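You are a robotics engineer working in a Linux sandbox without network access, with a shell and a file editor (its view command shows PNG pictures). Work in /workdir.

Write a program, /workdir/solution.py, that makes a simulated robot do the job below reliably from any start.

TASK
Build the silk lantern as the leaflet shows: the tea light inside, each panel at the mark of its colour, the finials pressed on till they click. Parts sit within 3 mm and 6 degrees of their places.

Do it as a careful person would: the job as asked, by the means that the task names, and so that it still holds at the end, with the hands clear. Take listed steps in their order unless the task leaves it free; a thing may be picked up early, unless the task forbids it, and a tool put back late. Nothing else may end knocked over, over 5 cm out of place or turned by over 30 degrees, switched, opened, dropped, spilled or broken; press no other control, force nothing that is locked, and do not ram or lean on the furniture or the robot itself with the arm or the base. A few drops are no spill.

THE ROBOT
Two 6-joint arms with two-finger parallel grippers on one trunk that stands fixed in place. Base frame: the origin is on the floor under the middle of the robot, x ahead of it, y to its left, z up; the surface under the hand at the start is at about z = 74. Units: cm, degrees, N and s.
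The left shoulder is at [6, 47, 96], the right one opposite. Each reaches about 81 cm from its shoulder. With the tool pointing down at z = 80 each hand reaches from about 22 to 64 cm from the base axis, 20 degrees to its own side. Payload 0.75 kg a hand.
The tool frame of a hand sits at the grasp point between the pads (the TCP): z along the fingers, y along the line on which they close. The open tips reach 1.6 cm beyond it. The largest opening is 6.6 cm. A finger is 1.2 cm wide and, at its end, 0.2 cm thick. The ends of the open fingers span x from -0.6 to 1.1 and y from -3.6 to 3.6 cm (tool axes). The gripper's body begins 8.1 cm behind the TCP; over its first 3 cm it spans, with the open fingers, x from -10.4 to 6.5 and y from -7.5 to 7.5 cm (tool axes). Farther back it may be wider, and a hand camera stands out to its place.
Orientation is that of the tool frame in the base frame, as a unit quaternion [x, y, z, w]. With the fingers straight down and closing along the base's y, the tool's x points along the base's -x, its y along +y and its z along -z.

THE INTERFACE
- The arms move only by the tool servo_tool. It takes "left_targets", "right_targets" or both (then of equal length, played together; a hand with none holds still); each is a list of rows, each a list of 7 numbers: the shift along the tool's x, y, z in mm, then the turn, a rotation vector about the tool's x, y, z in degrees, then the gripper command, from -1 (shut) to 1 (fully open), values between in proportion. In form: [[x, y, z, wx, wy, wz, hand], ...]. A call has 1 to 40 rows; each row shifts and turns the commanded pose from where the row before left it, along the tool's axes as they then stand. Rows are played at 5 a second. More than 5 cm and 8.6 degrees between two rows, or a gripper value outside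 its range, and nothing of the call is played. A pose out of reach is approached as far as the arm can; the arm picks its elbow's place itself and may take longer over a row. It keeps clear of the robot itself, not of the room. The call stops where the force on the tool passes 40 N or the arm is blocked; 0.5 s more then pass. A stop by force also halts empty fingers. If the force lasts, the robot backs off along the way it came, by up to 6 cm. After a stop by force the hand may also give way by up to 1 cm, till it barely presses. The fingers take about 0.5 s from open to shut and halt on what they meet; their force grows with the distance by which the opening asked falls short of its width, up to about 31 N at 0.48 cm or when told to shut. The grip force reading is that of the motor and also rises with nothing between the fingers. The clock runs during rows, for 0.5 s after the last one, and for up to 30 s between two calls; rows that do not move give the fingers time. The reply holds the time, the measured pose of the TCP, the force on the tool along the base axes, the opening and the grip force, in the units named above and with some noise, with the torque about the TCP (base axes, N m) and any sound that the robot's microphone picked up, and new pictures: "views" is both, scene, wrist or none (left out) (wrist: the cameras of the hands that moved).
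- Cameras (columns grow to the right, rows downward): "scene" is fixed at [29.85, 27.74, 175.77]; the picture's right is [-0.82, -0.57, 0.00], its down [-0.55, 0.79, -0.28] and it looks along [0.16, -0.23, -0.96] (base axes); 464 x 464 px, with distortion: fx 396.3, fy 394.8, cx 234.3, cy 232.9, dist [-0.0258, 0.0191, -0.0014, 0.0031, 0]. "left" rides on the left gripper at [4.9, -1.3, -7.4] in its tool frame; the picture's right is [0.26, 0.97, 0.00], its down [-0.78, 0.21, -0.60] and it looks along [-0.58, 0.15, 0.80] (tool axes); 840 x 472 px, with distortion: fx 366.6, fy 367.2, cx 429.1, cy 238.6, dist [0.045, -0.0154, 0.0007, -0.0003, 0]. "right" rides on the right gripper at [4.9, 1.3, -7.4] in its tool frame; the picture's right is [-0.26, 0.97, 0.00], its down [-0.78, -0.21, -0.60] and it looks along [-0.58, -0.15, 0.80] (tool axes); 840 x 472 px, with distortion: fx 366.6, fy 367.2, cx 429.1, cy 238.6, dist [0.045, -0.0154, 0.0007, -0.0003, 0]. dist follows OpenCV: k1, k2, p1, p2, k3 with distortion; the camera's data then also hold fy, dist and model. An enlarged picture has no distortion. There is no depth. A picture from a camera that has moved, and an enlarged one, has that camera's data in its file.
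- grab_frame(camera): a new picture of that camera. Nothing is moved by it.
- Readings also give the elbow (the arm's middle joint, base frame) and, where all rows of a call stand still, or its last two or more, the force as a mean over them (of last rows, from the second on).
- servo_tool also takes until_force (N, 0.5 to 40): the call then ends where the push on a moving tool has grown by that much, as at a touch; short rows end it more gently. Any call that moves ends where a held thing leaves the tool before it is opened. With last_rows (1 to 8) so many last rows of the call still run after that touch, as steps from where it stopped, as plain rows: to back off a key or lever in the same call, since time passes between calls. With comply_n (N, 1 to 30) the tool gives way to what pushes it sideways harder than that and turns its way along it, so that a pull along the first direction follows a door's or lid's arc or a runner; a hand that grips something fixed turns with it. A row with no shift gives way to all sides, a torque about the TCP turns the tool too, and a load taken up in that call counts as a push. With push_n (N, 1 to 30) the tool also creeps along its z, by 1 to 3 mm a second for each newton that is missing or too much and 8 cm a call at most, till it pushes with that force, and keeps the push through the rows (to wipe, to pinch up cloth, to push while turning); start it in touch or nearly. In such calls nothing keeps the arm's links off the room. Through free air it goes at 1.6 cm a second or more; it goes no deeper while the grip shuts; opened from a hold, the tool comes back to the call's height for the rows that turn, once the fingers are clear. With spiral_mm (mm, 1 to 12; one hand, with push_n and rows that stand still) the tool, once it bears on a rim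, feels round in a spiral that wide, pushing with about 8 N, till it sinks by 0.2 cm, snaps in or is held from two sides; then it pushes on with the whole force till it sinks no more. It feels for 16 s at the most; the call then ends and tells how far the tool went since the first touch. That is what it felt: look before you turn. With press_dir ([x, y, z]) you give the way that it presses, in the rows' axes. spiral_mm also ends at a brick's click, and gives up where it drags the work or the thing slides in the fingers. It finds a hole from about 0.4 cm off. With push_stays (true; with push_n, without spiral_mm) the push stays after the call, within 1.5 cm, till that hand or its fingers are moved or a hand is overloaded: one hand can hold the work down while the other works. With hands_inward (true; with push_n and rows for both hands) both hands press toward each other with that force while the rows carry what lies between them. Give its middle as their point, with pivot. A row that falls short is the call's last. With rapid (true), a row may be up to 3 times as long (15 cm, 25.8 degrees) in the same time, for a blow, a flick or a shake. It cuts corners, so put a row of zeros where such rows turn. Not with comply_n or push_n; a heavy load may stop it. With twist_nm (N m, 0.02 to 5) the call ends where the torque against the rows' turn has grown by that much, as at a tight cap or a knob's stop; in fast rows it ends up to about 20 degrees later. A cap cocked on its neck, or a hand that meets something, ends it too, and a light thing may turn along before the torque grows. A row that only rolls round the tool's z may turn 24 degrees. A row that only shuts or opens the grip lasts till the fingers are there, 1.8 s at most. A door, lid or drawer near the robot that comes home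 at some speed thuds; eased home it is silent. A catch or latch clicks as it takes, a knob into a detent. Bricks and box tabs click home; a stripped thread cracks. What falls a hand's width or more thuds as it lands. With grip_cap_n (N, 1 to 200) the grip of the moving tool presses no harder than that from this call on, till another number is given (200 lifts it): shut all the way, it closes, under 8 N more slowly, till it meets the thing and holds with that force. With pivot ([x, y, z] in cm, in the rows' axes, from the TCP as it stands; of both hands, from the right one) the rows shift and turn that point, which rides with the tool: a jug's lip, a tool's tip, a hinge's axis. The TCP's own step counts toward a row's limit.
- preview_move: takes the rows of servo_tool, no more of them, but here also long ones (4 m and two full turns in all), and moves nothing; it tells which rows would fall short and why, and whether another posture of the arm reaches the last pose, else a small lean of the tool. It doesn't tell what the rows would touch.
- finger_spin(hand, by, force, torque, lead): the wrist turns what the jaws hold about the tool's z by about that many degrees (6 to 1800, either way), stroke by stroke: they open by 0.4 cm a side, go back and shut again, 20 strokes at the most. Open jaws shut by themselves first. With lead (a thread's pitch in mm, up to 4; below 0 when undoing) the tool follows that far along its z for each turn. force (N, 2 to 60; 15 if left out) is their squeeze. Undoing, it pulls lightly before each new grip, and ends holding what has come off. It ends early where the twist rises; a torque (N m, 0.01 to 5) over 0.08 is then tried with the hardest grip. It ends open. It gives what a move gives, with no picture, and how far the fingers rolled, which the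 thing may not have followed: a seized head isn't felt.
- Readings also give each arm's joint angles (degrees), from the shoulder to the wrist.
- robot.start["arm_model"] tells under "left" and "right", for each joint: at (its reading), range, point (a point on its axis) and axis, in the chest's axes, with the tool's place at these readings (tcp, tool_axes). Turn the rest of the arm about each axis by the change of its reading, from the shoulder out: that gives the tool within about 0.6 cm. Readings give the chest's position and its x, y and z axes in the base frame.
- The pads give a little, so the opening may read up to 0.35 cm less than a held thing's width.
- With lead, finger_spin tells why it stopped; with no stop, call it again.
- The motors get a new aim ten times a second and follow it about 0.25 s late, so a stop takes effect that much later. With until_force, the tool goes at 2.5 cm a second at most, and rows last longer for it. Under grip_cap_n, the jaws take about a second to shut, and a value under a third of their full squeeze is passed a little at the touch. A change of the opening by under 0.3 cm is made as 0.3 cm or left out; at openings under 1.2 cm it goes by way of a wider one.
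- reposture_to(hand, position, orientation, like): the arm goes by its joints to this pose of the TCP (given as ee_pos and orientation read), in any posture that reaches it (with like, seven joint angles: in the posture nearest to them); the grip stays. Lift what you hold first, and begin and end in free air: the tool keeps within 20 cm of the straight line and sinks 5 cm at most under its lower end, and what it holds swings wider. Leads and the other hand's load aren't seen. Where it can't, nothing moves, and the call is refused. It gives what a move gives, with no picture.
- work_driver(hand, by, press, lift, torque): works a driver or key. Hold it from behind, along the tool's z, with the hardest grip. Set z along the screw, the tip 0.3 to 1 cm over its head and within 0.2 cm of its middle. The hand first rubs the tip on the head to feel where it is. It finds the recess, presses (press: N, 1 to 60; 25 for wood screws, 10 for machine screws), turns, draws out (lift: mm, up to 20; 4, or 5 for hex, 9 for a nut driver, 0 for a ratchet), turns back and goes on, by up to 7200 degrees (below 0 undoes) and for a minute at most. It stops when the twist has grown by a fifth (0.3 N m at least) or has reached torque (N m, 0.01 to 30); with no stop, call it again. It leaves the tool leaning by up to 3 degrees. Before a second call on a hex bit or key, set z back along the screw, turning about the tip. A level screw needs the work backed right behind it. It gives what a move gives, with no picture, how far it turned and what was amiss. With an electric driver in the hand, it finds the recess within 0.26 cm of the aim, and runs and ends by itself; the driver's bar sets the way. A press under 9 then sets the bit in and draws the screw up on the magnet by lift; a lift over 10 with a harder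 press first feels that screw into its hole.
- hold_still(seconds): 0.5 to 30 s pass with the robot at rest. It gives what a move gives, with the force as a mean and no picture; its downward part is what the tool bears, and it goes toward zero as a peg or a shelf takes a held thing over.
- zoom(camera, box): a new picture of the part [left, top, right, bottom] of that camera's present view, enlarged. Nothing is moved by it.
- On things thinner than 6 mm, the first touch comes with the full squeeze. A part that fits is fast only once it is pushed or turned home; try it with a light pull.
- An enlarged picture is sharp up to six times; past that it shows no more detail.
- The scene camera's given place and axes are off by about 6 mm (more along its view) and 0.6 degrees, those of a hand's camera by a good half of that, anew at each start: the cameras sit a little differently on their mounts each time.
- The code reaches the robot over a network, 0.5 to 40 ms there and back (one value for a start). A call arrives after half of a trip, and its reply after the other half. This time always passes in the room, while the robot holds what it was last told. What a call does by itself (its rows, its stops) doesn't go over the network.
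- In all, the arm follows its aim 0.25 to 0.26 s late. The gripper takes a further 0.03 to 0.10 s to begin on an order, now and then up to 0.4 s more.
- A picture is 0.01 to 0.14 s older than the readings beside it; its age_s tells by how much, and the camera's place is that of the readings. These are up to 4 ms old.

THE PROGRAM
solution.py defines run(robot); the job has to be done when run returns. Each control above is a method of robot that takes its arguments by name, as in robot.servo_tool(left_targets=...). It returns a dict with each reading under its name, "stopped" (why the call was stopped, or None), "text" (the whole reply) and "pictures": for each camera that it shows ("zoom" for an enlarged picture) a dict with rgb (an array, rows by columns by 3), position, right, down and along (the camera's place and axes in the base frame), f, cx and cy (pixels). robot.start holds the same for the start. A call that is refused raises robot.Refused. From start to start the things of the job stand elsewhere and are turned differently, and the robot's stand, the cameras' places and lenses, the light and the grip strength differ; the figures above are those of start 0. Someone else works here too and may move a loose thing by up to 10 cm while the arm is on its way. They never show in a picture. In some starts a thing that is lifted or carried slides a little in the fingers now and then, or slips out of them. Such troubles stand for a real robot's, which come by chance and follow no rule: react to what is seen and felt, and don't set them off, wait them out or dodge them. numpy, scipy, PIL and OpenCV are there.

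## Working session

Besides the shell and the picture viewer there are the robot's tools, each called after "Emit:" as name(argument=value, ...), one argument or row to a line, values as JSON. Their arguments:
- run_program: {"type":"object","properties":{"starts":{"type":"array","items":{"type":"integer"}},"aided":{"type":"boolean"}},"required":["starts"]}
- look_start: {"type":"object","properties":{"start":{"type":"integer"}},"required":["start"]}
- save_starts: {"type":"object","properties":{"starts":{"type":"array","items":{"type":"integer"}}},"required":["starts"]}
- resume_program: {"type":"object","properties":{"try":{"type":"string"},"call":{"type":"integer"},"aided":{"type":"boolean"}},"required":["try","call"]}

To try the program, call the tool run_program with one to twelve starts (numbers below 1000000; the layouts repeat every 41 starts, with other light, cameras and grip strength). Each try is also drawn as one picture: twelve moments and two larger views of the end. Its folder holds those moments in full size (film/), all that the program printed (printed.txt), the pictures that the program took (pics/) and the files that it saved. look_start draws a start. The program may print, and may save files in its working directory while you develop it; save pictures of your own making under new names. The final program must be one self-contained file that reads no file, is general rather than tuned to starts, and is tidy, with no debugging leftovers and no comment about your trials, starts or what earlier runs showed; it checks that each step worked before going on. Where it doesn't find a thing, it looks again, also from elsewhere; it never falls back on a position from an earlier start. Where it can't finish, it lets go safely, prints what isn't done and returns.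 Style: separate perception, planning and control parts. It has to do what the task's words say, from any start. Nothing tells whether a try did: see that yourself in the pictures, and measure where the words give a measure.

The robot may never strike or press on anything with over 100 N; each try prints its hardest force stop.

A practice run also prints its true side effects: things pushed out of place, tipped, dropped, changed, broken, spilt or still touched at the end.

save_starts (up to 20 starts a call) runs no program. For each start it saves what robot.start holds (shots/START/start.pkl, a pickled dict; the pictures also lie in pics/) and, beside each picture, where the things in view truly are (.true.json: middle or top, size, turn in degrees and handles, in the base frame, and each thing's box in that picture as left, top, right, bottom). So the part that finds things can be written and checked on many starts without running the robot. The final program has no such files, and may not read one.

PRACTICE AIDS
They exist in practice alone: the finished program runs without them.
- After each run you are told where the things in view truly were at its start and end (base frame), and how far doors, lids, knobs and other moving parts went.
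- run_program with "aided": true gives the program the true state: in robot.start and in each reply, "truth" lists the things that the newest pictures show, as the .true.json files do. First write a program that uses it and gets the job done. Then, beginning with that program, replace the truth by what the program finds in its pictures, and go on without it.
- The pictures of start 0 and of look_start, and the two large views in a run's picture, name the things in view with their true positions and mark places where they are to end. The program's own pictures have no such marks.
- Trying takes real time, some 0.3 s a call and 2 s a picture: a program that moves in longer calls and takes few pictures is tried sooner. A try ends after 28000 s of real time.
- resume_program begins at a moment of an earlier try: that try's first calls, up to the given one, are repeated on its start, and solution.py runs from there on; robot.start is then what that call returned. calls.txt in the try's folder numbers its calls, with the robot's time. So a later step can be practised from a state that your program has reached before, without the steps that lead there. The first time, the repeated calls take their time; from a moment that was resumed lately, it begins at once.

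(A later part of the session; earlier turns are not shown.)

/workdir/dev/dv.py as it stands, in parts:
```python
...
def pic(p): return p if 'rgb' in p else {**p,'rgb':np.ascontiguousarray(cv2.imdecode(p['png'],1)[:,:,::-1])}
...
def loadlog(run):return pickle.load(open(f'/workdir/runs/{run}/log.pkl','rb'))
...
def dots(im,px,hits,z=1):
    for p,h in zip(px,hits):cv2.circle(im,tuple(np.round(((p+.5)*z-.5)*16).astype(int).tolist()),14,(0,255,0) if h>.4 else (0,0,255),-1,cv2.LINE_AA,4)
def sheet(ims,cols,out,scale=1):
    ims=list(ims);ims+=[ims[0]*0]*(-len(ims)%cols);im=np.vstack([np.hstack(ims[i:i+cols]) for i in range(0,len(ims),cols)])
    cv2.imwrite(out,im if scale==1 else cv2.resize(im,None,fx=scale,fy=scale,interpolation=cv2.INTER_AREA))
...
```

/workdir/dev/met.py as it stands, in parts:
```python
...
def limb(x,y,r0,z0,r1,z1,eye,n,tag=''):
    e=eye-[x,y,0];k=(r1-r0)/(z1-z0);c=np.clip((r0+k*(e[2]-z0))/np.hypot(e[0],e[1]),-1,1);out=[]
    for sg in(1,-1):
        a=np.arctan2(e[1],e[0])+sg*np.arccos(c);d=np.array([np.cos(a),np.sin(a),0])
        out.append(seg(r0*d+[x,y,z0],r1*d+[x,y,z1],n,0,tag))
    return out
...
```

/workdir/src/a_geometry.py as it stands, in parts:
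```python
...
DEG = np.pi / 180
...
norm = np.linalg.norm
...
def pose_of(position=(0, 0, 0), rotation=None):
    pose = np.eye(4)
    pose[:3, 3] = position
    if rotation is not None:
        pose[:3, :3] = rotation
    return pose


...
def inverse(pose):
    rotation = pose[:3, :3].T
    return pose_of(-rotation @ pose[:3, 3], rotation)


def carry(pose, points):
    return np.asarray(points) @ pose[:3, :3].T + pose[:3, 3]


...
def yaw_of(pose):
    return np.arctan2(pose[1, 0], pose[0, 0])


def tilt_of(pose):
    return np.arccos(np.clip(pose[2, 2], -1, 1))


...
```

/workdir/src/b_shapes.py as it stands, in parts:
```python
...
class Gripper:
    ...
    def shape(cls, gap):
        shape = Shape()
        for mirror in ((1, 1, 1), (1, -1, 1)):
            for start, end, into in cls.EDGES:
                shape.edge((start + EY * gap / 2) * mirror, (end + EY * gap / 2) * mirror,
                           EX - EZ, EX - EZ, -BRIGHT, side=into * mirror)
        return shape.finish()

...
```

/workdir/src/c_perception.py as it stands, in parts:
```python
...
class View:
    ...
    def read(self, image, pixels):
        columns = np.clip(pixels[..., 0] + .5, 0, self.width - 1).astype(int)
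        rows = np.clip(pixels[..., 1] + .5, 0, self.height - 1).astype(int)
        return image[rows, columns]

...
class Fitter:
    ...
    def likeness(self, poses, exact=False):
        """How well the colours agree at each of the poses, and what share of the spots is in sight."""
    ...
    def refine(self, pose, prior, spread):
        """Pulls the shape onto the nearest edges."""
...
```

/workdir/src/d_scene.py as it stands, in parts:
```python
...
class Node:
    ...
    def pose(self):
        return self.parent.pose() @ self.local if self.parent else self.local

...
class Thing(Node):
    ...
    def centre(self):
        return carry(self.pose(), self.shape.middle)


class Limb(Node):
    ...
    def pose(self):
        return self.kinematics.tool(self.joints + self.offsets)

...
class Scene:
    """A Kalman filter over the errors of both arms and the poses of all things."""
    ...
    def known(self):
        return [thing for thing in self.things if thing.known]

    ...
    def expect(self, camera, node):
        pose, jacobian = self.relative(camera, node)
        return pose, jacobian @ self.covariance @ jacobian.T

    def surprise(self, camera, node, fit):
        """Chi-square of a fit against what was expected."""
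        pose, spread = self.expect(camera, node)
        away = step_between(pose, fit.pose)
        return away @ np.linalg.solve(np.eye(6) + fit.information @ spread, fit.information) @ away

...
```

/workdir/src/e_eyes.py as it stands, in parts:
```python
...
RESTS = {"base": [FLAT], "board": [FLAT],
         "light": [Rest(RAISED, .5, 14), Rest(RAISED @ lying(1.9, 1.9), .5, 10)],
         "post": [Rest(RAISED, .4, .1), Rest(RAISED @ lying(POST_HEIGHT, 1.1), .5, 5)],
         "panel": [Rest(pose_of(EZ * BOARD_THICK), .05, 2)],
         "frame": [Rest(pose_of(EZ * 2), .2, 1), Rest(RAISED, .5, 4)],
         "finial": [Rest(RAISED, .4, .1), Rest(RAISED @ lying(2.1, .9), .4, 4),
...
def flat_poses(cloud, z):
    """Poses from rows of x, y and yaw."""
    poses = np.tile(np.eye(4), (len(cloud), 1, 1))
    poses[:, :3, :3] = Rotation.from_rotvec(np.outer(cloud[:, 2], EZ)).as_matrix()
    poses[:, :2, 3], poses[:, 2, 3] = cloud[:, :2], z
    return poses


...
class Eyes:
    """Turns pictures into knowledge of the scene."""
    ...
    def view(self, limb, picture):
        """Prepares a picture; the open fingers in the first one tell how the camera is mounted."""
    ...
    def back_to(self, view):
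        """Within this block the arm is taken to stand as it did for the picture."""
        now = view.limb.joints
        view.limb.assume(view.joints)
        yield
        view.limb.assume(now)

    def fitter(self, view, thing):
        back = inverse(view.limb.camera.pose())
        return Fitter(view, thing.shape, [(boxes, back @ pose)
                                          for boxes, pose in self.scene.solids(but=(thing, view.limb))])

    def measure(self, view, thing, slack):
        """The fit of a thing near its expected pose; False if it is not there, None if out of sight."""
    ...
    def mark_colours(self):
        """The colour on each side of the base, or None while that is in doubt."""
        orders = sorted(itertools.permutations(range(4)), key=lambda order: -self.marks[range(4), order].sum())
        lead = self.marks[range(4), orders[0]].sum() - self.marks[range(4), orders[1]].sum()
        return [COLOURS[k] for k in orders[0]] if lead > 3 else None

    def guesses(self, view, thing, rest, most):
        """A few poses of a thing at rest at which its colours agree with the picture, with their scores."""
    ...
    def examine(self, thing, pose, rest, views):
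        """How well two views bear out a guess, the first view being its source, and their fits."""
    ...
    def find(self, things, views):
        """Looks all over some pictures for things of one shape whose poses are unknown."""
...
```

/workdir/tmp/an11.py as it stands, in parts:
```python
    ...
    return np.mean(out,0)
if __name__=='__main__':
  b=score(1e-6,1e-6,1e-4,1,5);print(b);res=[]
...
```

```bash
cd /workdir; cat dev/dv.py dev/rec.py tmp/exp7.py tmp/t10.py tmp/t8.py
```

```text
import sys,pickle,json,time,os
for f in sorted(os.listdir('/workdir/src')):
    if f.endswith('.py') and f[0] in os.environ.get('PARTS','abcdefgh'): exec(compile(open('/workdir/src/'+f).read(),'/workdir/src/'+f,'exec'))
np.set_printoptions(precision=3,suppress=True,linewidth=220)
def pic(p): return p if 'rgb' in p else {**p,'rgb':np.ascontiguousarray(cv2.imdecode(p['png'],1)[:,:,::-1])}
def campose(p):
    u,_,v=np.linalg.svd(np.array([p['right'],p['down'],p['along']]).T);return pose_of(p['position'],u@v)
def toolpose(r,h):return pose_of(r[h+'_ee_pos'],Rotation.from_quat(r[h+'_orientation']).as_matrix())
def loadlog(run):return pickle.load(open(f'/workdir/runs/{run}/log.pkl','rb'))
def loadstart(s):return pickle.load(open(f'/workdir/shots/{s}/start.pkl','rb'))
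def truth(s):
    T={}
    for c in('scene','left','right'):
        for t in json.load(open(f'/workdir/shots/{s%41}/pics/000_{c}.true.json'))['things']:T[(t['name'],tuple(t['centre']))]=t
    return list(T.values())
def dots(im,px,hits,z=1):
    for p,h in zip(px,hits):cv2.circle(im,tuple(np.round(((p+.5)*z-.5)*16).astype(int).tolist()),14,(0,255,0) if h>.4 else (0,0,255),-1,cv2.LINE_AA,4)
def sheet(ims,cols,out,scale=1):
    ims=list(ims);ims+=[ims[0]*0]*(-len(ims)%cols);im=np.vstack([np.hstack(ims[i:i+cols]) for i in range(0,len(ims),cols)])
    cv2.imwrite(out,im if scale==1 else cv2.resize(im,None,fx=scale,fy=scale,interpolation=cv2.INTER_AREA))
def label(im,s,y=16):cv2.putText(im,s,(4,y),0,.55,(0,0,0),3);cv2.putText(im,s,(4,y),0,.55,(255,255,0),1)
def true_pose(t,shape):
    """rough pose from a truth entry (tilt direction unknown)"""
    c=np.array(t['centre'],float);n=t['name'];yaw=t['yaw']*DEG
    if 'board' in n:return flat_pose(c[0],c[1],74,yaw+np.pi/2)
    z={'base':74,'post':c[2]-4.75,'panel':c[2]-4.5,'frame':c[2]-.4,'finial':c[2]-1.05,'light':c[2]-1.9}[n.split()[-1]]
    return flat_pose(c[0],c[1],z,yaw)
def seed(scene,T):
    left={'post':list(scene.posts),'finial':list(scene.finials)}
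    for t in T:
        n=t['name'];k=n.split()[-1]
        if t['tilt']>5:continue
        th={'lantern base':scene.base,'post board':scene.boards[0],'panel board':scene.boards[1],'battery tea light':scene.light,'lantern top frame':scene.frame}.get(n)
        if th is None:th=scene.panels[n.split()[0]] if k=='panel' else left[k].pop()
        th.put(None,true_pose(t,th.shape),doubt((.05,.05,.03),(1.5,1.5,.5) if k=='panel' else (.1,.1,.5)),doubt(.2,2))

import pickle, time, os
class Recorder:
    """Development wrapper: logs every call with its pictures."""
    def __init__(s,robot):
        s.r=robot; s.Refused=robot.Refused; s.start=robot.start; s.log=[]; s.keep('start',{},robot.start); s.t0=time.time(); s.inside=0
    def keep(s,name,kw,rep):
        d={k:v for k,v in rep.items() if k!='pictures'}
        d['pictures']={c:{**{k:v for k,v in p.items() if k!='rgb'},'png':cv2.imencode('.png',p['rgb'][:,:,::-1],[cv2.IMWRITE_PNG_COMPRESSION,1])[1]} for c,p in rep.get('pictures',{}).items()}
        s.log.append((name,kw,d))
    def __getattr__(s,name):
        def call(**kw):
            t=time.time(); rep=getattr(s.r,name)(**kw); rep['real']=time.time()-t; s.inside+=rep['real']; s.keep(name,kw,rep); return rep
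        return call
    def save(s):
        pickle.dump(s.log,open('log.pkl','wb')); print('calls',len(s.log),'pictures',sum(len(r['pictures']) for n,k,r in s.log),'real %.0f s, in calls %.0f s'%(time.time()-s.t0,s.inside))

def run(robot):
    r=Recorder(robot)
    try:
        sc=Scene(r.start);E=Eyes(sc);P=Planner(sc,E);arms={h:Arm(r,sc,l) for h,l in sc.limbs.items()}
        for h,a in arms.items():E.view(a.limb,r.start['pictures'][h])
        def park(a):a.travel(P.route(a.limb,pose_of((30,44*a.limb.kinematics.side,102),DOWN),6.6))
        for a in arms.values():a.synchronise()
        park(arms['right']);views=[]
        pts=table_grid(3.,77).reshape(-1,3);w=np.exp(-((pts[:,0]-44)/24)**4-((pts[:,1]+2)/44)**4)
        for h,a in arms.items():
            l=a.limb;own=w/(1+np.exp(-(pts[:,1]*l.kinematics.side+14)/4))
            for k in range(5):
                t=time.time();T,worth=P.viewpoint(l,pts,own,views);way=P.route(l,T,6.6);t=time.time()-t;a.travel(way)
                e=step_between(T,l.tool.pose());views.append(E.view(l,a.picture()));own=own*(1-.75*P.sight(l,T[None],pts)[0])
                print(h,T[:3,3].round(0),'%.0f %.1fs'%(worth,t),len(way),e[:3].round(2),(e[3:]/DEG).round(1))
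            park(a)
        import resource;print(resource.getrusage(0).ru_maxrss/1e3,'MB')
    finally:r.save()
exec(open('dev/dv.py').read())
ims=[];t0=time.time();tm={}
for s in map(int,sys.argv[1:]):
    d=loadstart(s);sc=Scene(d);E=Eyes(sc);T=truth(s)
    V=[E.view(l,d['pictures'][h]) for h,l in sc.limbs.items()];I=[v.rgb[:,:,::-1].copy() for v in V];out=[]
    for th in [sc.base,*sc.boards,sc.frame,*sc.panels.values(),sc.light,*sc.posts,*sc.finials]:
        for v,im in zip(V,I):
            t=time.time();ok=E.track(v,th) if th.known else E.find(v,th);tm.setdefault(th.kind,[]).append(time.time()-t)
            if ok:f=E.fitter(v,th);P,sp=sc.expect(v.limb.camera,th);f.refine(P,P,sp*1e-6) and dots(im,*f.debug[:2])
    for th in sc.things:
        c=[t for t in T if th.name.split()[0] in t['name'].split() and th.name.split()[-1]==t['name'].split()[-1]]
        if not th.known:out.append(th.name.replace(' ','_')+':-')
        elif c:
            e=min(norm(np.array(t['centre'][:2])-th.centre()[:2]) for t in c)
            if e>1.:out.append(th.name+' ERR %.1f'%e)
    print(s,E.mark_colours(),*out);[label(i,str(s)) for i in I];ims+=I
print(time.time()-t0,{k:np.mean(v).round(2) for k,v in tm.items()});sheet(ims[:12],3,'tmp/a.png',.8)
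exec(open('dev/dv.py').read())
rng=np.random.default_rng(0);S=[];ims=[];M={}
for s in range(41):
    d=loadstart(s);sc=Scene(d);seed(sc,truth(s))
    for h,l in sc.limbs.items():
        v=View(d['pictures'][h]);P,sp=sc.expect(l.camera,l.fingers);fit=Fitter(v,Gripper.shape(l.gap)).locate(P,sp,rng);sc.absorb(l.camera,l.fingers,fit)
        P=sc.expect(l.camera,l.fingers)[0]
        for sd in(1,-1):
            for part in(Gripper.FINGER,Gripper.KNUCKLE):v.cover(carry(P,Gripper.corners(part,l.gap,sd)))
        im=v.rgb[:,:,::-1].copy();good=False
        fing=v.project(carry(P,[(.9,sd*(l.gap/2+1.1),-2) for sd in(1,-1)]))
        def fitter(th):
            C=inverse(l.camera.pose());return Fitter(v,th.shape,[(b,C@p) for b,p in sc.solids([th,l])])
        order=sorted([sc.base,*[b for b in sc.boards if b.known],*([sc.frame] if sc.frame.known else [])],key=lambda th:-fitter(th).samples(sc.expect(l.camera,th)[0])[2].sum())
        for th in order+[t for t in sc.known() if t not in order]:
            f=fitter(th);P,sp=sc.expect(l.camera,th);fit=f.locate(P,sp,rng)
            if fit is None or fit.seen<(500 if not good else 30):continue
            su=sc.surprise(l.camera,th,fit)
            if fit.matched>.55 and su<40:sc.absorb(l.camera,th,fit);good=True
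            if not good:continue
            M.setdefault(th.kind,[]).append((fit.matched,su));f.refine(fit.pose,P,sp);dots(im,*f.debug[:2])
            if fit.matched>.55:
                P=sc.expect(l.camera,th)[0];pts=np.array([p for p,_,_ in th.shape.spots]);fc=np.array([p for _,p,_ in th.shape.spots])
                ok=(f.in_sight(P,pts) if th.kind not in('finial','light','panel') else Fitter(v,Gripper.shape(1),f.others).in_sight(P,pts))&(np.sum((inverse(P)[:3,3]-pts)*fc,1)>=0)
                for p,o,(_,_,m) in zip(pts,ok,th.shape.spots):
                    if o:S.append((s,h,th.kind,m,v.read(v.log,v.project(carry(P,p)))))
        if good:
            g=np.stack(np.meshgrid(np.arange(30,66,1.),np.arange(-42,42,1.),[74]),-1).reshape(-1,3);px=v.project(carry(inverse(l.camera.pose()),g));px=px[v.shows(px)]
            c=v.read(v.log,px);green=c[:,1]-c[:,0];S.append((s,h,'','table',np.median(c[green>np.percentile(green,70)],0)));S.append((s,h,'','finger',v.read(v.log,fing).mean(0)))
            label(im,f'{s} {h}');ims.append(im)
pickle.dump(S,open('tmp/col.pkl','wb'))
for k,m in M.items():m=np.array(m);print(k,len(m),np.percentile(m[:,0],[5,25,50,75,95]),np.percentile(m[:,1],[50,75,95]))
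sheet(ims[:9],3,'tmp/a.png',.8);print(len(ims))
```

View /workdir/start0/pics/000_scene.png

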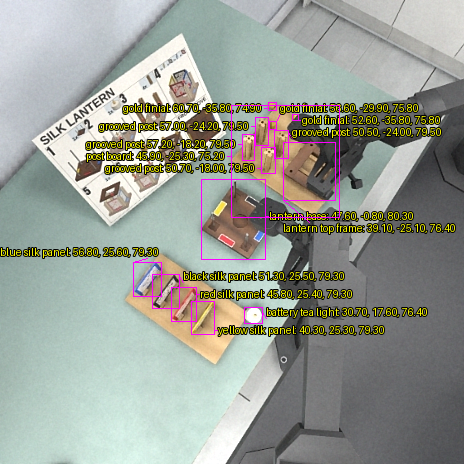

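```bash
cd /workdir; cat > tmp/t11.py <<'EOF'
exec(open('dev/dv.py').read())
def alltruth(log):
    T={}
    for n,k,r in log:
        for t in r.get('truth',[]) if isinstance(r.get('truth',[]),list) else r['truth'].get('things',[]): T[(t['name'],tuple(t['centre']))]=t
    return list(T.values())
def report(sc,T):
    out=[]
    for th in sc.things:
        c=[t for t in T if th.name.split()[0] in t['name'].split() and th.name.split()[-1]==t['name'].split()[-1]]
        if not th.known:out.append(th.name.replace(' ','_')+':-')
        elif c:
            e,t=min(((norm(np.array(t['centre'][:2])-th.centre()[:2]),t) for t in c),key=lambda a:a[0])
            out.append('%s %.2f'%(th.name[:6],e)+(' t%.0f/%.0f'%(tilt_of(th.pose())/DEG,t['tilt']) if t['tilt']>3 or tilt_of(th.pose())>3*DEG else ''))
    return out
if __name__=='__main__':
  for run in sys.argv[1:]:
    log=loadlog(run);st=log[0][2];st['pictures']={c:pic(p) for c,p in st['pictures'].items()};sc=Scene(st);E=Eyes(sc);V=[E.view(l,st['pictures'][h]) for h,l in sc.limbs.items()]
    t=time.time()
    for n,k,r in log[1:]:
        sc.read(r)
        for h,p in r['pictures'].items():V.append(E.view(sc.limbs[h],pic(p)))
    tm={'views':time.time()-t}
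    V=V[2:]
    for ths in [[sc.base],[sc.frame],*[[p] for p in sc.panels.values()],[sc.light],sc.posts,sc.finials,*[[b] for b in sc.boards]]:
        t=time.time();E.find(ths,V);tm[ths[0].kind]=tm.get(ths[0].kind,0)+time.time()-t
    print(run,E.mark_colours(),*report(sc,alltruth(log)),sep=' | ');print({k:round(v,1) for k,v in tm.items()})
    ims=[]
    for v in V:
        im=v.rgb[:,:,::-1].copy()
        with E.back_to(v):
            for th in sc.known():
                f=E.fitter(v,th);P,sp=sc.expect(v.limb.camera,th)
                f.refine(P,P,sp*1e-6) and dots(im,*f.debug[:2])
        ims.append(im)
    sheet(ims,3,'tmp/a_%s.png'%run,.75)
EOF
python tmp/t11.py 012_start0 012_start6 012_start24 012_start37
```

```text
012_start0 | ['black', 'yellow', 'red', 'blue'] | base 0.26 | post b 0.39 | panel  0.15 | tea li 0.11 t17/18 | post 0.44 | post 0.38 | post 0.43 | post 0.39 | yellow_panel:- | red_panel:- | black  0.41 | blue_panel:- | top fr 0.31 | finial 0.46 | finial 0.40 | finial 0.50 | finial:-
{'views': 0.6, 'base': 5.7, 'frame': 5.3, 'panel': 8.2, 'light': 3.0, 'post': 6.9, 'finial': 3.8, 'board': 6.7}
012_start6 | ['red', 'blue', 'black', 'yellow'] | base 0.50 | post b 0.37 | panel  0.69 | tea li 0.40 t24/24 | post 0.49 | post 0.36 | post 0.47 | post 0.41 | yellow_panel:- | red_panel:- | black_panel:- | blue p 0.79 | top fr 0.24 | finial 0.44 | finial 0.58 t176/0 | finial:- | finial:-
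{'views': 0.6, 'base': 5.8, 'frame': 4.1, 'panel': 7.1, 'light': 2.7, 'post': 7.1, 'finial': 4.2, 'board': 4.8}
012_start24 | ['red', 'blue', 'black', 'yellow'] | base 0.08 | post b 0.06 | panel_board:- | tea li 0.50 t23/25 | post 0.14 | post 0.30 | post 0.23 | post:- | yellow_panel:- | red_panel:- | black_panel:- | blue_panel:- | top fr 0.05 | finial 0.24 t89/90 | finial 0.16 | finial 0.14 t174/0 | finial:-
{'views': 0.4, 'base': 5.6, 'frame': 5.5, 'panel': 4.5, 'light': 2.2, 'post': 6.6, 'finial': 3.7, 'board': 6.2}
012_start37 | ['blue', 'black', 'yellow', 'red'] | base 0.16 | post b 0.21 | panel  0.14 | tea li 0.08 | post 0.22 | post 0.29 | post 0.28 | post:- | yellow 0.10 | red_panel:- | black_panel:- | blue p 0.29 | top fr 0.19 | finial:- | finial:- | finial:- | finial:-
{'views': 0.5, 'base': 4.8, 'frame': 3.4, 'panel': 6.2, 'light': 2.4, 'post': 6.7, 'finial': 2.5, 'board': 6.1}
```

View /workdir/tmp/a_012_start0.png

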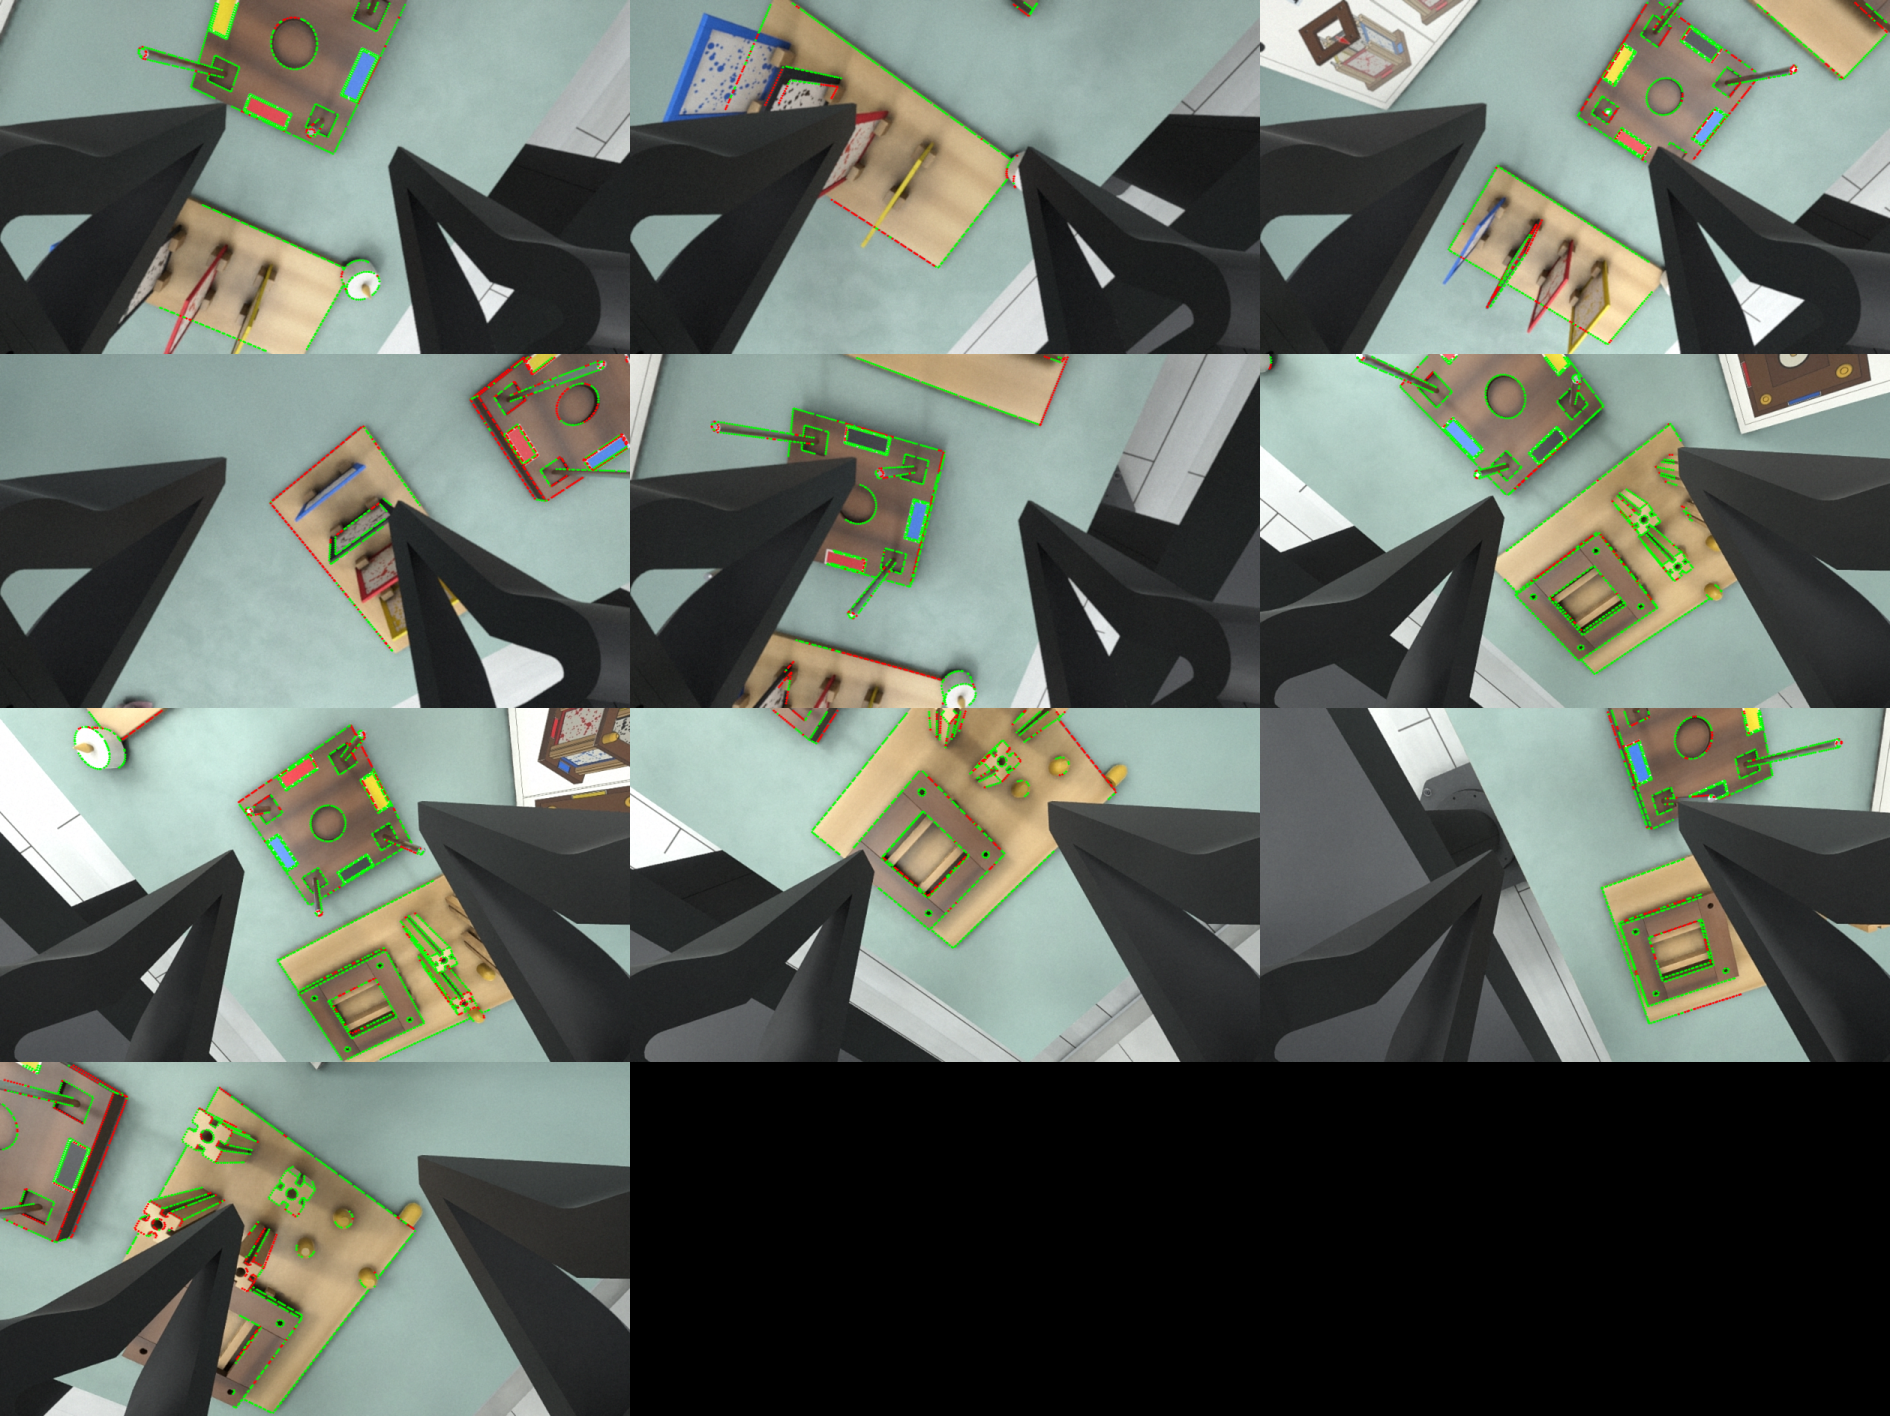

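View /workdir/tmp/a_012_start37.png

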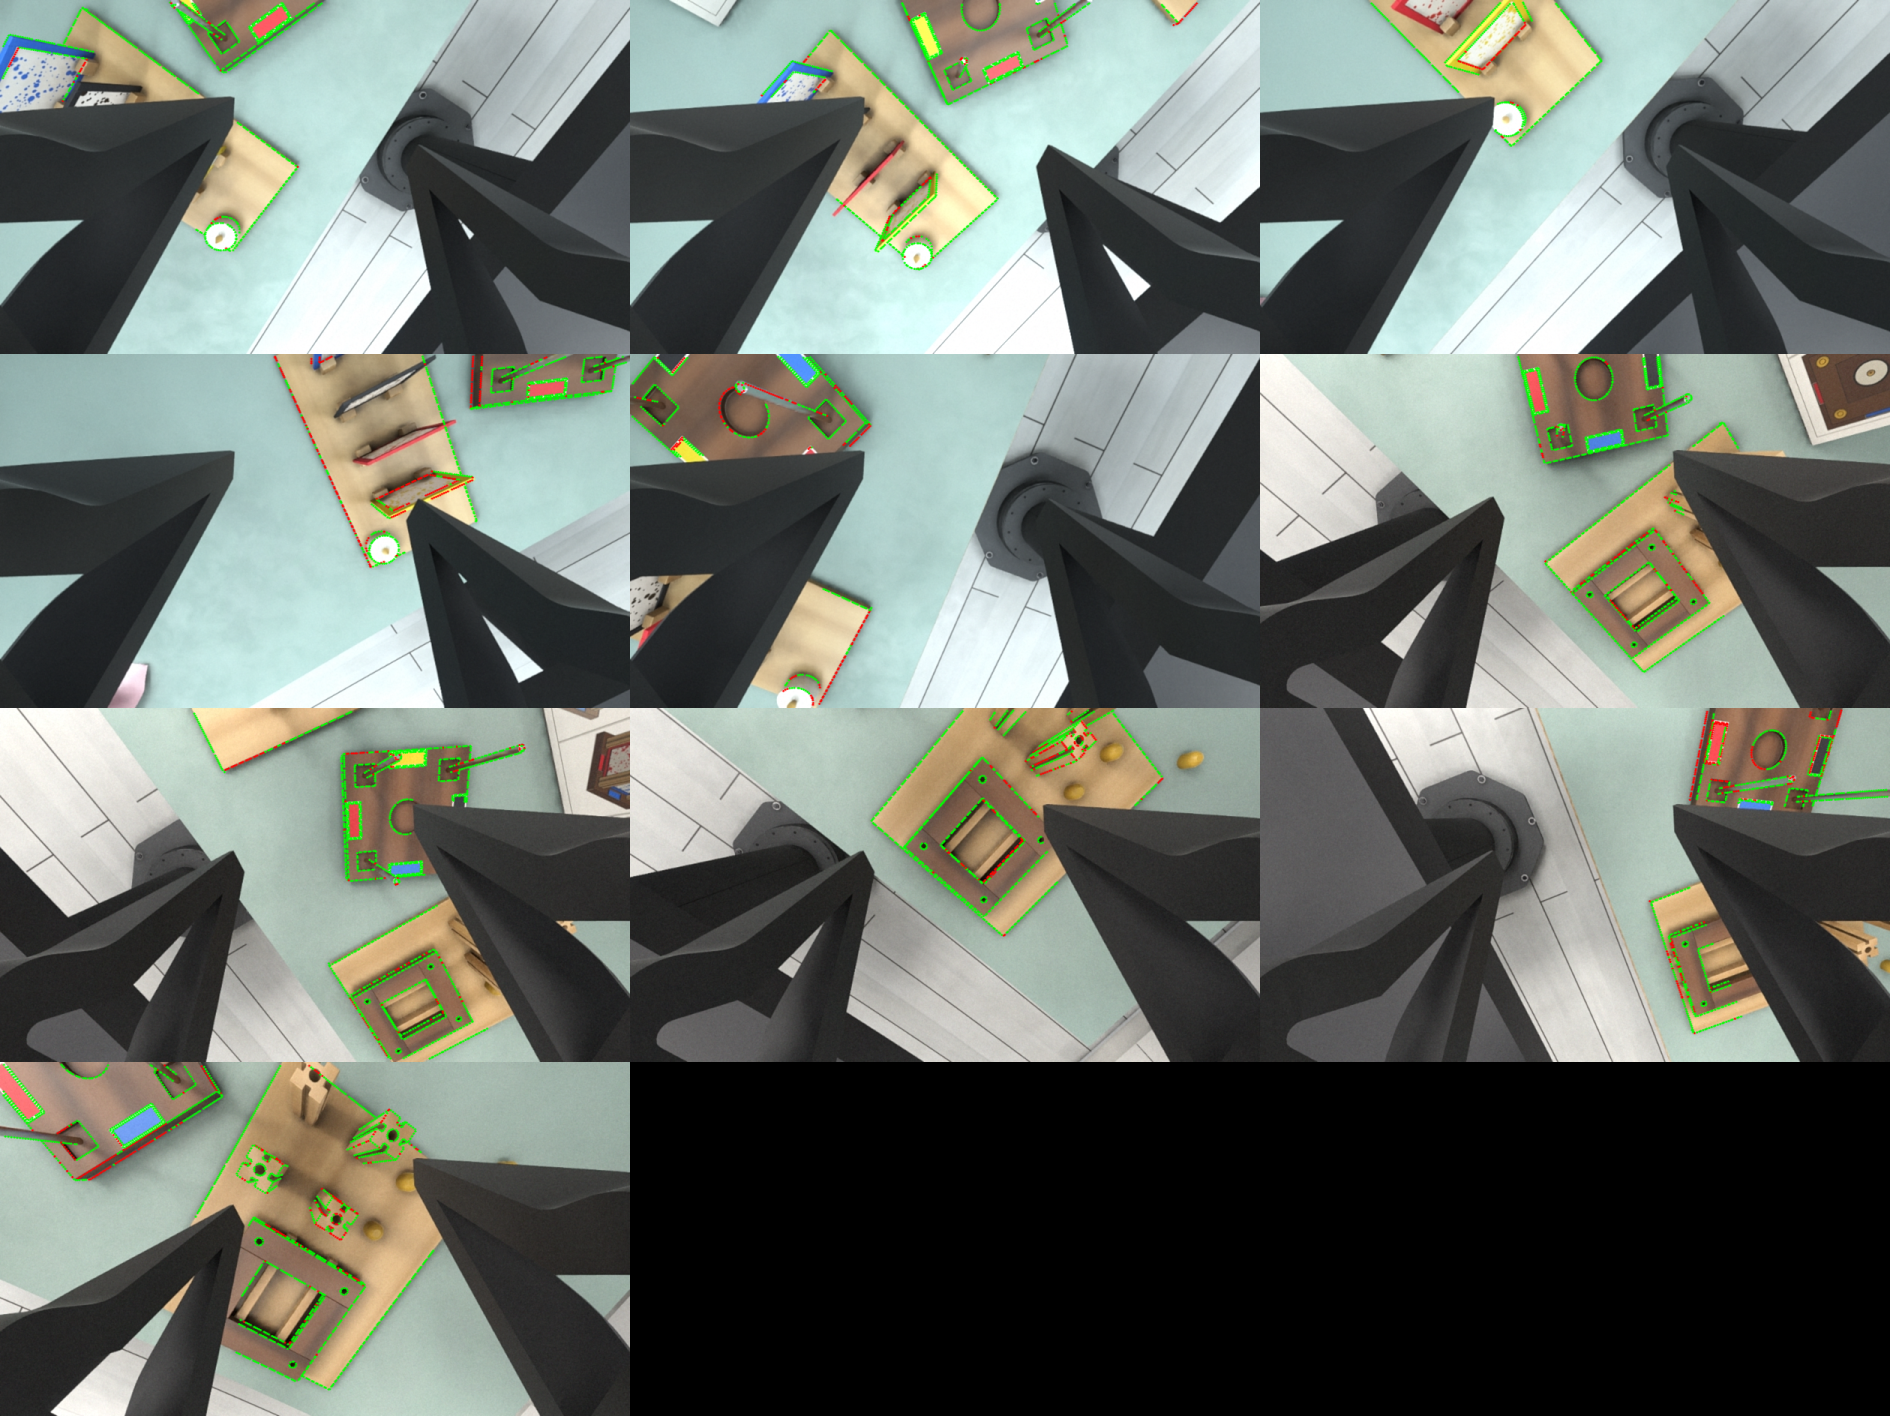

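```bash
cd /workdir; cat > tmp/t12.py <<'EOF'
exec(open('tmp/t11.py').read().split("if __name__")[0])
run,name=sys.argv[1:3]
log=loadlog(run);st=log[0][2];st['pictures']={c:pic(p) for c,p in st['pictures'].items()};sc=Scene(st);E=Eyes(sc);V=[E.view(l,st['pictures'][h]) for h,l in sc.limbs.items()]
for n,k,r in log[1:]:
    sc.read(r)
    for h,p in r['pictures'].items():V.append(E.view(sc.limbs[h],pic(p)))
V=V[2:];T=alltruth(log)
E.find([sc.base],V)
print(report(sc,T)[:1])
for v in V:
    with E.back_to(v):
        f=E.measure(v,sc.base,np.zeros((6,6)))
        if f:print('base',V.index(v),round(f.matched,2),round(sc.surprise(v.limb.camera,sc.base,f)))
for th in [t for t in sc.things if name in t.name][:4 if name=='panel' else 1]:
    c=[t for t in T if th.name.split()[0] in t['name'].split() and th.name.split()[-1]==t['name'].split()[-1]]
    print(th.name,[(t['centre'],t['yaw'],t['tilt']) for t in c])
    def note(view,thing,fitter,fit):print('      view',V.index(view),fit and ('%.2f seen %.0f like %.2f sur %.0f'%(fit.matched,fit.seen,fitter.likeness(fit.pose[None],True)[0][0],sc.surprise(view.limb.camera,thing,fit))),end=';')
    E.note=note
    for rank,rest in enumerate(RESTS[th.kind]):
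      for i,v in enumerate(V):
        with E.back_to(v):G=E.guesses(v,th,rest,2 if name=='panel' else 5)
        for s,p in G:
            print('  ',rank,i,'%.2f'%s,carry(p,th.shape.middle).round(1),round(yaw_of(p)/DEG),end='');r=E.examine(th,p,rest,sorted(V,key=lambda o:o is not v));print(' => %.2f'%r[0])
EOF
python tmp/t12.py 012_start0 panel
```

```text
['base 0.36']
base 0 0.82 1
base 2 0.79 1
base 3 0.73 3
base 4 0.83 2
base 5 0.85 6
base 6 0.86 5
base 8 0.86 0
base 9 0.72 11
panel board [([45.9, 25.4, 75.3], -89.0, 0)]
   0 0 0.60 [41.4 17.4 74.4] 89      view 0 0.45 seen 678 like 0.49 sur 12; => 0.00
   0 0 0.59 [50.5 18.9 74.4] 142      view 0 0.18 seen 643 like 0.57 sur 0; => 0.00
   0 1 0.87 [46.6 24.9 74.4] -178      view 1 0.84 seen 855 like 0.84 sur 3;      view 0 0.88 seen 504 like 0.77 sur 3;      view 2 0.91 seen 711 like 0.93 sur 2; => 0.89
   0 1 0.78 [45.5 26.4 74.4] -176      view 1 0.85 seen 855 like 0.84 sur 6;      view 0 0.88 seen 504 like 0.77 sur 2;      view 2 0.90 seen 711 like 0.93 sur 2; => 0.89
   0 2 0.93 [46.  25.  74.4] 1      view 2 0.90 seen 708 like 0.93 sur 1;      view 0 0.88 seen 504 like 0.77 sur 2;      view 1 0.84 seen 855 like 0.84 sur 4; => 0.89
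   0 2 0.80 [41.4 25.  74.4] 4      view 2 0.72 seen 603 like 0.73 sur 2;      view 0 0.71 seen 528 like 0.67 sur 3;      view 1 0.71 seen 784 like 0.73 sur 1; => 0.72
   0 3 0.85 [46.6 25.2 74.4] -180      view 3 0.93 seen 546 like 0.96 sur 1;      view 0 0.88 seen 504 like 0.77 sur 2;      view 1 0.85 seen 855 like 0.84 sur 3; => 0.91
   0 3 0.75 [45.8 27.1 74.4] 173      view 3 0.93 seen 546 like 0.96 sur 13;      view 0 0.88 seen 504 like 0.77 sur 2;      view 1 0.85 seen 855 like 0.84 sur 4; => 0.91
   0 4 0.56 [39.  -2.9 74.4] -83      view 4 0.22 seen 672 like 0.48 sur 3; => 0.00
   0 4 0.56 [45.2  7.  74.4] -90      view 4 0.54 seen 447 like 0.80 sur 16; => 0.00
   0 5 0.79 [ 49.1 -28.6  74.4] -83      view 5 0.50 seen 576 like 0.67 sur 6; => 0.00
   0 5 0.77 [ 46.9 -22.2  74.4] 1      view 5 0.73 seen 654 like 0.79 sur 7;      view 4 0.96 seen 363 like 0.90 sur 14;      view 6 0.66 seen 576 like 0.73 sur 2; => 0.85
   0 6 0.83 [ 43.4 -28.7  74.4] 93      view 6 0.53 seen 582 like 0.75 sur 2; => 0.00
   0 6 0.81 [ 46.2 -23.4  74.4] 150      view 6 0.28 seen 570 like 0.63 sur 5; => 0.00
   0 7 0.85 [ 45.3 -28.8  74.4] 7      view 7 0.71 seen 741 like 0.80 sur 7;      view 5 0.64 seen 594 like 0.66 sur 0;      view 6 0.61 seen 477 like 0.59 sur 6;      view 8 0.73 seen 381 like 0.77 sur 14; => 0.72
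   0 7 0.78 [ 43.3 -21.9  74.4] 89      view 7 0.47 seen 843 like 0.71 sur 5; => 0.00
   0 8 0.75 [ 39.6 -23.   74.4] -92      view 8 0.65 seen 474 like 0.73 sur 2;      view 2 0.39 seen 339 like 0.42 sur 3;      view 4 0.37 seen 470 like 0.41 sur 2;      view 5 0.51 seen 672 like 0.62 sur 13;      view 6 0.42 seen 642 like 0.59 sur 3;      view 7 0.41 seen 843 like 0.69 sur 7;      view 9 0.44 seen 696 like 0.65 sur 6; => 0.33
   0 8 0.74 [ 39.6 -27.1  74.4] -94      view 8 0.59 seen 498 like 0.70 sur 2; => 0.00
   0 9 0.80 [ 44.9 -27.7  74.4] -150      view 9 0.30 seen 755 like 0.81 sur 0; => 0.00
   0 9 0.79 [ 51.3 -22.4  74.4] 89      view 9 0.60 seen 1000 like 0.71 sur 10; => 0.00
yellow panel [([40.3, 25.3, 79.3], -89.0, 2)]
   0 0 0.72 [40.5 20.9 79.3] -84      view 0 0.34 seen 645 like 0.63 sur 0; => 0.00
   0 0 0.69 [40.2 23.9 79.3] -85      view 0 0.64 seen 483 like 0.68 sur 5;      view 1 0.65 seen 619 like 0.90 sur 3;      view 2 0.67 seen 516 like 0.72 sur 1; => 0.66
   0 1 0.78 [40.5 24.5 79.3] -88      view 1 0.64 seen 618 like 0.92 sur 2;      view 0 0.64 seen 483 like 0.68 sur 2;      view 2 0.67 seen 516 like 0.72 sur 1; => 0.66
   0 1 0.65 [40.3 26.8 79.3] 92      view 1 0.65 seen 618 like 0.90 sur 7;      view 0 0.63 seen 483 like 0.68 sur 1;      view 2 0.67 seen 516 like 0.70 sur 1; => 0.66
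   0 2 0.79 [40.2 25.1 79.3] 90      view 2 0.68 seen 513 like 0.69 sur 0;      view 0 0.61 seen 483 like 0.68 sur 3;      view 1 0.63 seen 619 like 0.91 sur 4; => 0.66
red panel [([45.8, 25.4, 79.3], -89.0, 2)]
   0 0 0.65 [45.8 25.4 79.3] 92      view 0 0.58 seen 621 like 0.68 sur 1; => 0.00
   0 0 0.56 [45.5 19.3 79.3] 80      view 0 0.34 seen 699 like 0.59 sur 1; => 0.00
   0 2 0.71 [45.6 25.7 79.3] 92      view 2 0.67 seen 513 like 0.69 sur 0;      view 0 0.61 seen 621 like 0.69 sur 6;      view 1 0.51 seen 291 like 0.84 sur 8;      view 3 0.62 seen 249 like 0.95 sur 5;      view 4 0.55 seen 153 like 0.76 sur 2; => 0.64
   0 3 0.58 [45.5 25.5 79.3] -94      view 3 0.61 seen 246 like 0.95 sur 1; => 0.00
   0 6 0.59 [45.   4.6 79.3] -179      view 6 0.41 seen 276 like 0.31 sur 1; => 0.00
   0 6 0.59 [50.2  4.8 79.3] -178      view 6 0.40 seen 294 like 0.48 sur 1; => 0.00
black panel [([51.3, 25.5, 79.3], -89.0, 2)]
   0 0 0.94 [21.4 -0.7 79.3] -28      view 0 0.34 seen 730 like 0.88 sur 2; => 0.00
   0 0 0.92 [21.3  1.5 79.3] -166      view 0 0.20 seen 696 like 0.90 sur 0; => 0.00
   0 1 0.96 [24.1  9.  79.3] -102      view 1 0.36 seen 847 like 0.92 sur 1; => 0.00
   0 1 0.94 [21.  12.3 79.3] -180      view 1 0.36 seen 429 like 0.79 sur 6; => 0.00
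   0 2 0.92 [26.2  0.1 79.3] 28      view 2 0.41 seen 636 like 0.58 sur 13; => 0.00
   0 2 0.88 [28.6  0.1 79.3] -145      view 2 0.45 seen 381 like 0.92 sur 9; => 0.00
   0 3 0.95 [51.4 25.4 79.3] 93      view 3 0.71 seen 417 like 0.96 sur 0;      view 1 0.71 seen 292 like 0.67 sur 5;      view 2 0.63 seen 513 like 0.36 sur 5; => 0.71
   0 3 0.58 [54.3 27.1 79.3] 146      view 3 0.24 seen 429 like 0.47 sur 0; => 0.00
   0 4 0.93 [20.7 -5.7 79.3] 155      view 4 0.31 seen 825 like 0.87 sur 3; => 0.00
   0 4 0.93 [20.  -9.5 79.3] 24      view 4 0.36 seen 841 like 0.89 sur 16; => 0.00
   0 5 0.96 [23.9 -3.2 79.3] 152      view 5 0.35 seen 697 like 0.79 sur 15; => 0.00
   0 5 0.95 [21.6 -3.  79.3] -6      view 5 0.35 seen 582 like 0.90 sur 14; => 0.00
   0 6 0.94 [20.8  6.1 79.3] -32      view 6 0.31 seen 745 like 0.83 sur 18; => 0.00
   0 6 0.94 [24.9  3.  79.3] 173      view 6 0.31 seen 708 like 0.77 sur 3; => 0.00
   0 7 0.97 [ 24.1 -11.5  79.3] -76      view 7 0.56 seen 629 like 0.95 sur 7; => 0.00
   0 7 0.97 [ 22.4 -10.5  79.3] 114      view 7 0.32 seen 703 like 0.95 sur 6; => 0.00
   0 8 0.96 [21.9 -2.  79.3] -59      view 8 0.32 seen 468 like 0.95 sur 4; => 0.00
   0 8 0.96 [23.5 -3.  79.3] -76      view 8 0.38 seen 439 like 0.88 sur 8; => 0.00
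```

```bash
cd /workdir; cat > tmp/t13.py <<'EOF'
exec(open('tmp/t11.py').read().split("if __name__")[0])
def agreement(E,thing,pose,views):
    jit=E.rng.normal(size=(80,3))*(.35,.35,.3/thing.shape.radius)*max(1,thing.shape.radius/6)
    c=carry(pose,thing.shape.middle);poses=pose_of(c)@flat_poses(jit,0)@pose_of(-c)@pose;out=[]
    for v in views:
        with E.back_to(v):
            f=E.fitter(v,thing);P=inverse(v.limb.camera.pose())@poses;s,sh=f.likeness(P);k=(s*np.minimum(sh/.75,1)).argmax();s,sh=f.likeness(P[k:k+1],True)
        out.append((s[0],sh[0]))
    return np.array(out)
R=[]
for run in sys.argv[1:]:
  log=loadlog(run);st=log[0][2];st['pictures']={c:pic(p) for c,p in st['pictures'].items()};sc=Scene(st);E=Eyes(sc);V=[E.view(l,st['pictures'][h]) for h,l in sc.limbs.items()]
  for n,k,r in log[1:]:
    sc.read(r)
    for h,p in r['pictures'].items():V.append(E.view(sc.limbs[h],pic(p)))
  V=V[2:];T=alltruth(log)
  E.find([sc.base],V);E.find([sc.frame],V)
  for th in [*sc.panels.values(),sc.light,sc.posts[0],sc.finials[0]]:
    c=[t for t in T if th.name.split()[0] in t['name'].split() and th.name.split()[-1]==t['name'].split()[-1]]
    G=[]
    for rank,rest in enumerate(RESTS[th.kind]):
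      for i,v in enumerate(V):
        with E.back_to(v):g=E.guesses(v,th,rest,2 if th.kind in('panel','light') else 5)
        for s,p in g:
            a=agreement(E,th,p,V);w=a[:,1]**2;ag=w@(a[:,0]-.45)/(w.sum()+1)
            e,t=min(((norm(np.array(t['centre'][:2])-carry(p,th.shape.middle)[:2]),t) for t in c),key=lambda a:a[0])
            G.append((ag,s,rank,i,e,t['tilt'],p,rest,a))
    print(run,th.name,len(G),' '.join('%.2f%s'%(g[0],('*' if (g[5]>50)==(g[2]>0) else '~') if g[4]<1.5 else '') for g in sorted(G,key=lambda g:-g[0])[:30 if len(c)>1 else 9]))
EOF
time python tmp/t13.py 012_start0 012_start6 012_start24 012_start37
```

```text
012_start0 yellow panel 5 0.24* 0.13* 0.10 0.09 -0.00
012_start0 red panel 5 0.18* 0.18* 0.15* -0.08 -0.09
012_start0 black panel 18 0.32 0.28 0.26 0.24 0.23 0.22 0.19 0.18 0.14
012_start0 blue panel 3 0.14* 0.13* -0.05
012_start0 tea light 10 0.32* 0.32~ 0.31* 0.31* 0.30~ 0.30~ 0.24 0.23 0.19
012_start0 post 92 0.27 0.26 0.25* 0.25 0.24* 0.24* 0.23 0.23* 0.22 0.21 0.21* 0.21 0.21 0.19 0.19* 0.19* 0.19 0.18 0.17 0.16 0.16 0.16* 0.15 0.15 0.15 0.14 0.14 0.14 0.13 0.13
012_start0 finial 83 0.38* 0.38~ 0.38* 0.38~ 0.37~ 0.37~ 0.35~ 0.34* 0.34* 0.34~ 0.34* 0.34~ 0.34* 0.34~ 0.34~ 0.34* 0.34~ 0.34~ 0.34* 0.34* 0.34* 0.31~ 0.31~ 0.29~ 0.29~ 0.22~ 0.17 0.16~ 0.14* 0.13
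012_start6 yellow panel 5 0.24* 0.22* 0.20* 0.03 -0.01
012_start6 red panel 5 0.23* 0.22* 0.22* 0.16* -0.14
012_start6 black panel 18 0.31 0.29 0.29 0.27 0.27 0.27 0.26 0.25 0.25
012_start6 blue panel 2 0.19* 0.18*
012_start6 tea light 13 0.30* 0.30* 0.29* 0.28~ 0.28~ 0.25 0.23~ 0.23 0.23
012_start6 post 97 0.34* 0.34* 0.34* 0.32* 0.31* 0.28* 0.25* 0.24 0.21 0.21* 0.20 0.20* 0.19 0.18* 0.18 0.18* 0.18* 0.18 0.18 0.17 0.17 0.17 0.16~ 0.16 0.16 0.15 0.15 0.15 0.14 0.14
012_start6 finial 112 0.41* 0.41* 0.41~ 0.41* 0.41~ 0.41~ 0.41* 0.41~ 0.41~ 0.41~ 0.41* 0.41~ 0.41* 0.41~ 0.41~ 0.40* 0.40~ 0.40~ 0.40* 0.40~ 0.39~ 0.39~ 0.39* 0.39~ 0.39~ 0.39~ 0.38* 0.38~ 0.37~ 0.33*
012_start24 yellow panel 3 -0.03 -0.07 -0.08
012_start24 red panel 3 0.07* 0.07* -0.11
012_start24 black panel 20 0.32 0.30 0.30 0.28 0.28 0.28 0.28 0.28 0.27
012_start24 blue panel 2 0.16 0.03
012_start24 tea light 9 0.27* 0.27~ 0.26~ 0.26* 0.26 0.26~ 0.18 0.15 0.07
012_start24 post 99 0.25* 0.24* 0.23* 0.23* 0.23* 0.22 0.21* 0.20 0.20* 0.20* 0.20 0.19 0.19 0.19 0.19* 0.18 0.18* 0.18 0.18 0.17 0.16 0.16 0.16 0.16 0.16 0.15 0.14 0.14 0.14 0.14~
012_start24 finial 62 0.41* 0.41~ 0.41~ 0.41~ 0.41* 0.41* 0.41* 0.41~ 0.41~ 0.41~ 0.41~ 0.39~ 0.39* 0.39* 0.39* 0.39~ 0.39~ 0.39* 0.39* 0.39~ 0.39* 0.34* 0.34~ 0.34* 0.34~ 0.34* 0.34* 0.34~ 0.34* 0.34~
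012_start37 yellow panel 3 0.26* 0.26* 0.26*
012_start37 red panel 4 0.27* 0.27* 0.04 -0.13
012_start37 black panel 18 0.30 0.28 0.28 0.27 0.21 0.20 0.18 0.17 0.17*
012_start37 blue panel 3 0.17* 0.05 0.01
012_start37 tea light 16 0.36* 0.36* 0.35* 0.35* 0.34* 0.25~ 0.21 0.20~ 0.19
012_start37 post 80 0.27* 0.26 0.25 0.22* 0.21 0.20 0.19~ 0.19* 0.19~ 0.18 0.18 0.18 0.18~ 0.18 0.18 0.17 0.17 0.17 0.16 0.16* 0.15 0.14 0.14* 0.14 0.14 0.13 0.13 0.13 0.13 0.13
012_start37 finial 50 0.34~ 0.33~ 0.33~ 0.33~ 0.33* 0.33~ 0.32* 0.32~ 0.32~ 0.32* 0.32* 0.30~ 0.26~ 0.25* 0.17~ 0.07 -0.01 -0.01 -0.02 -0.02 -0.05 -0.06 -0.06 -0.07 -0.07 -0.07 -0.09 -0.09 -0.09 -0.10
real	1m31.553s
user	1m30.800s
sys	0m1.104s
```

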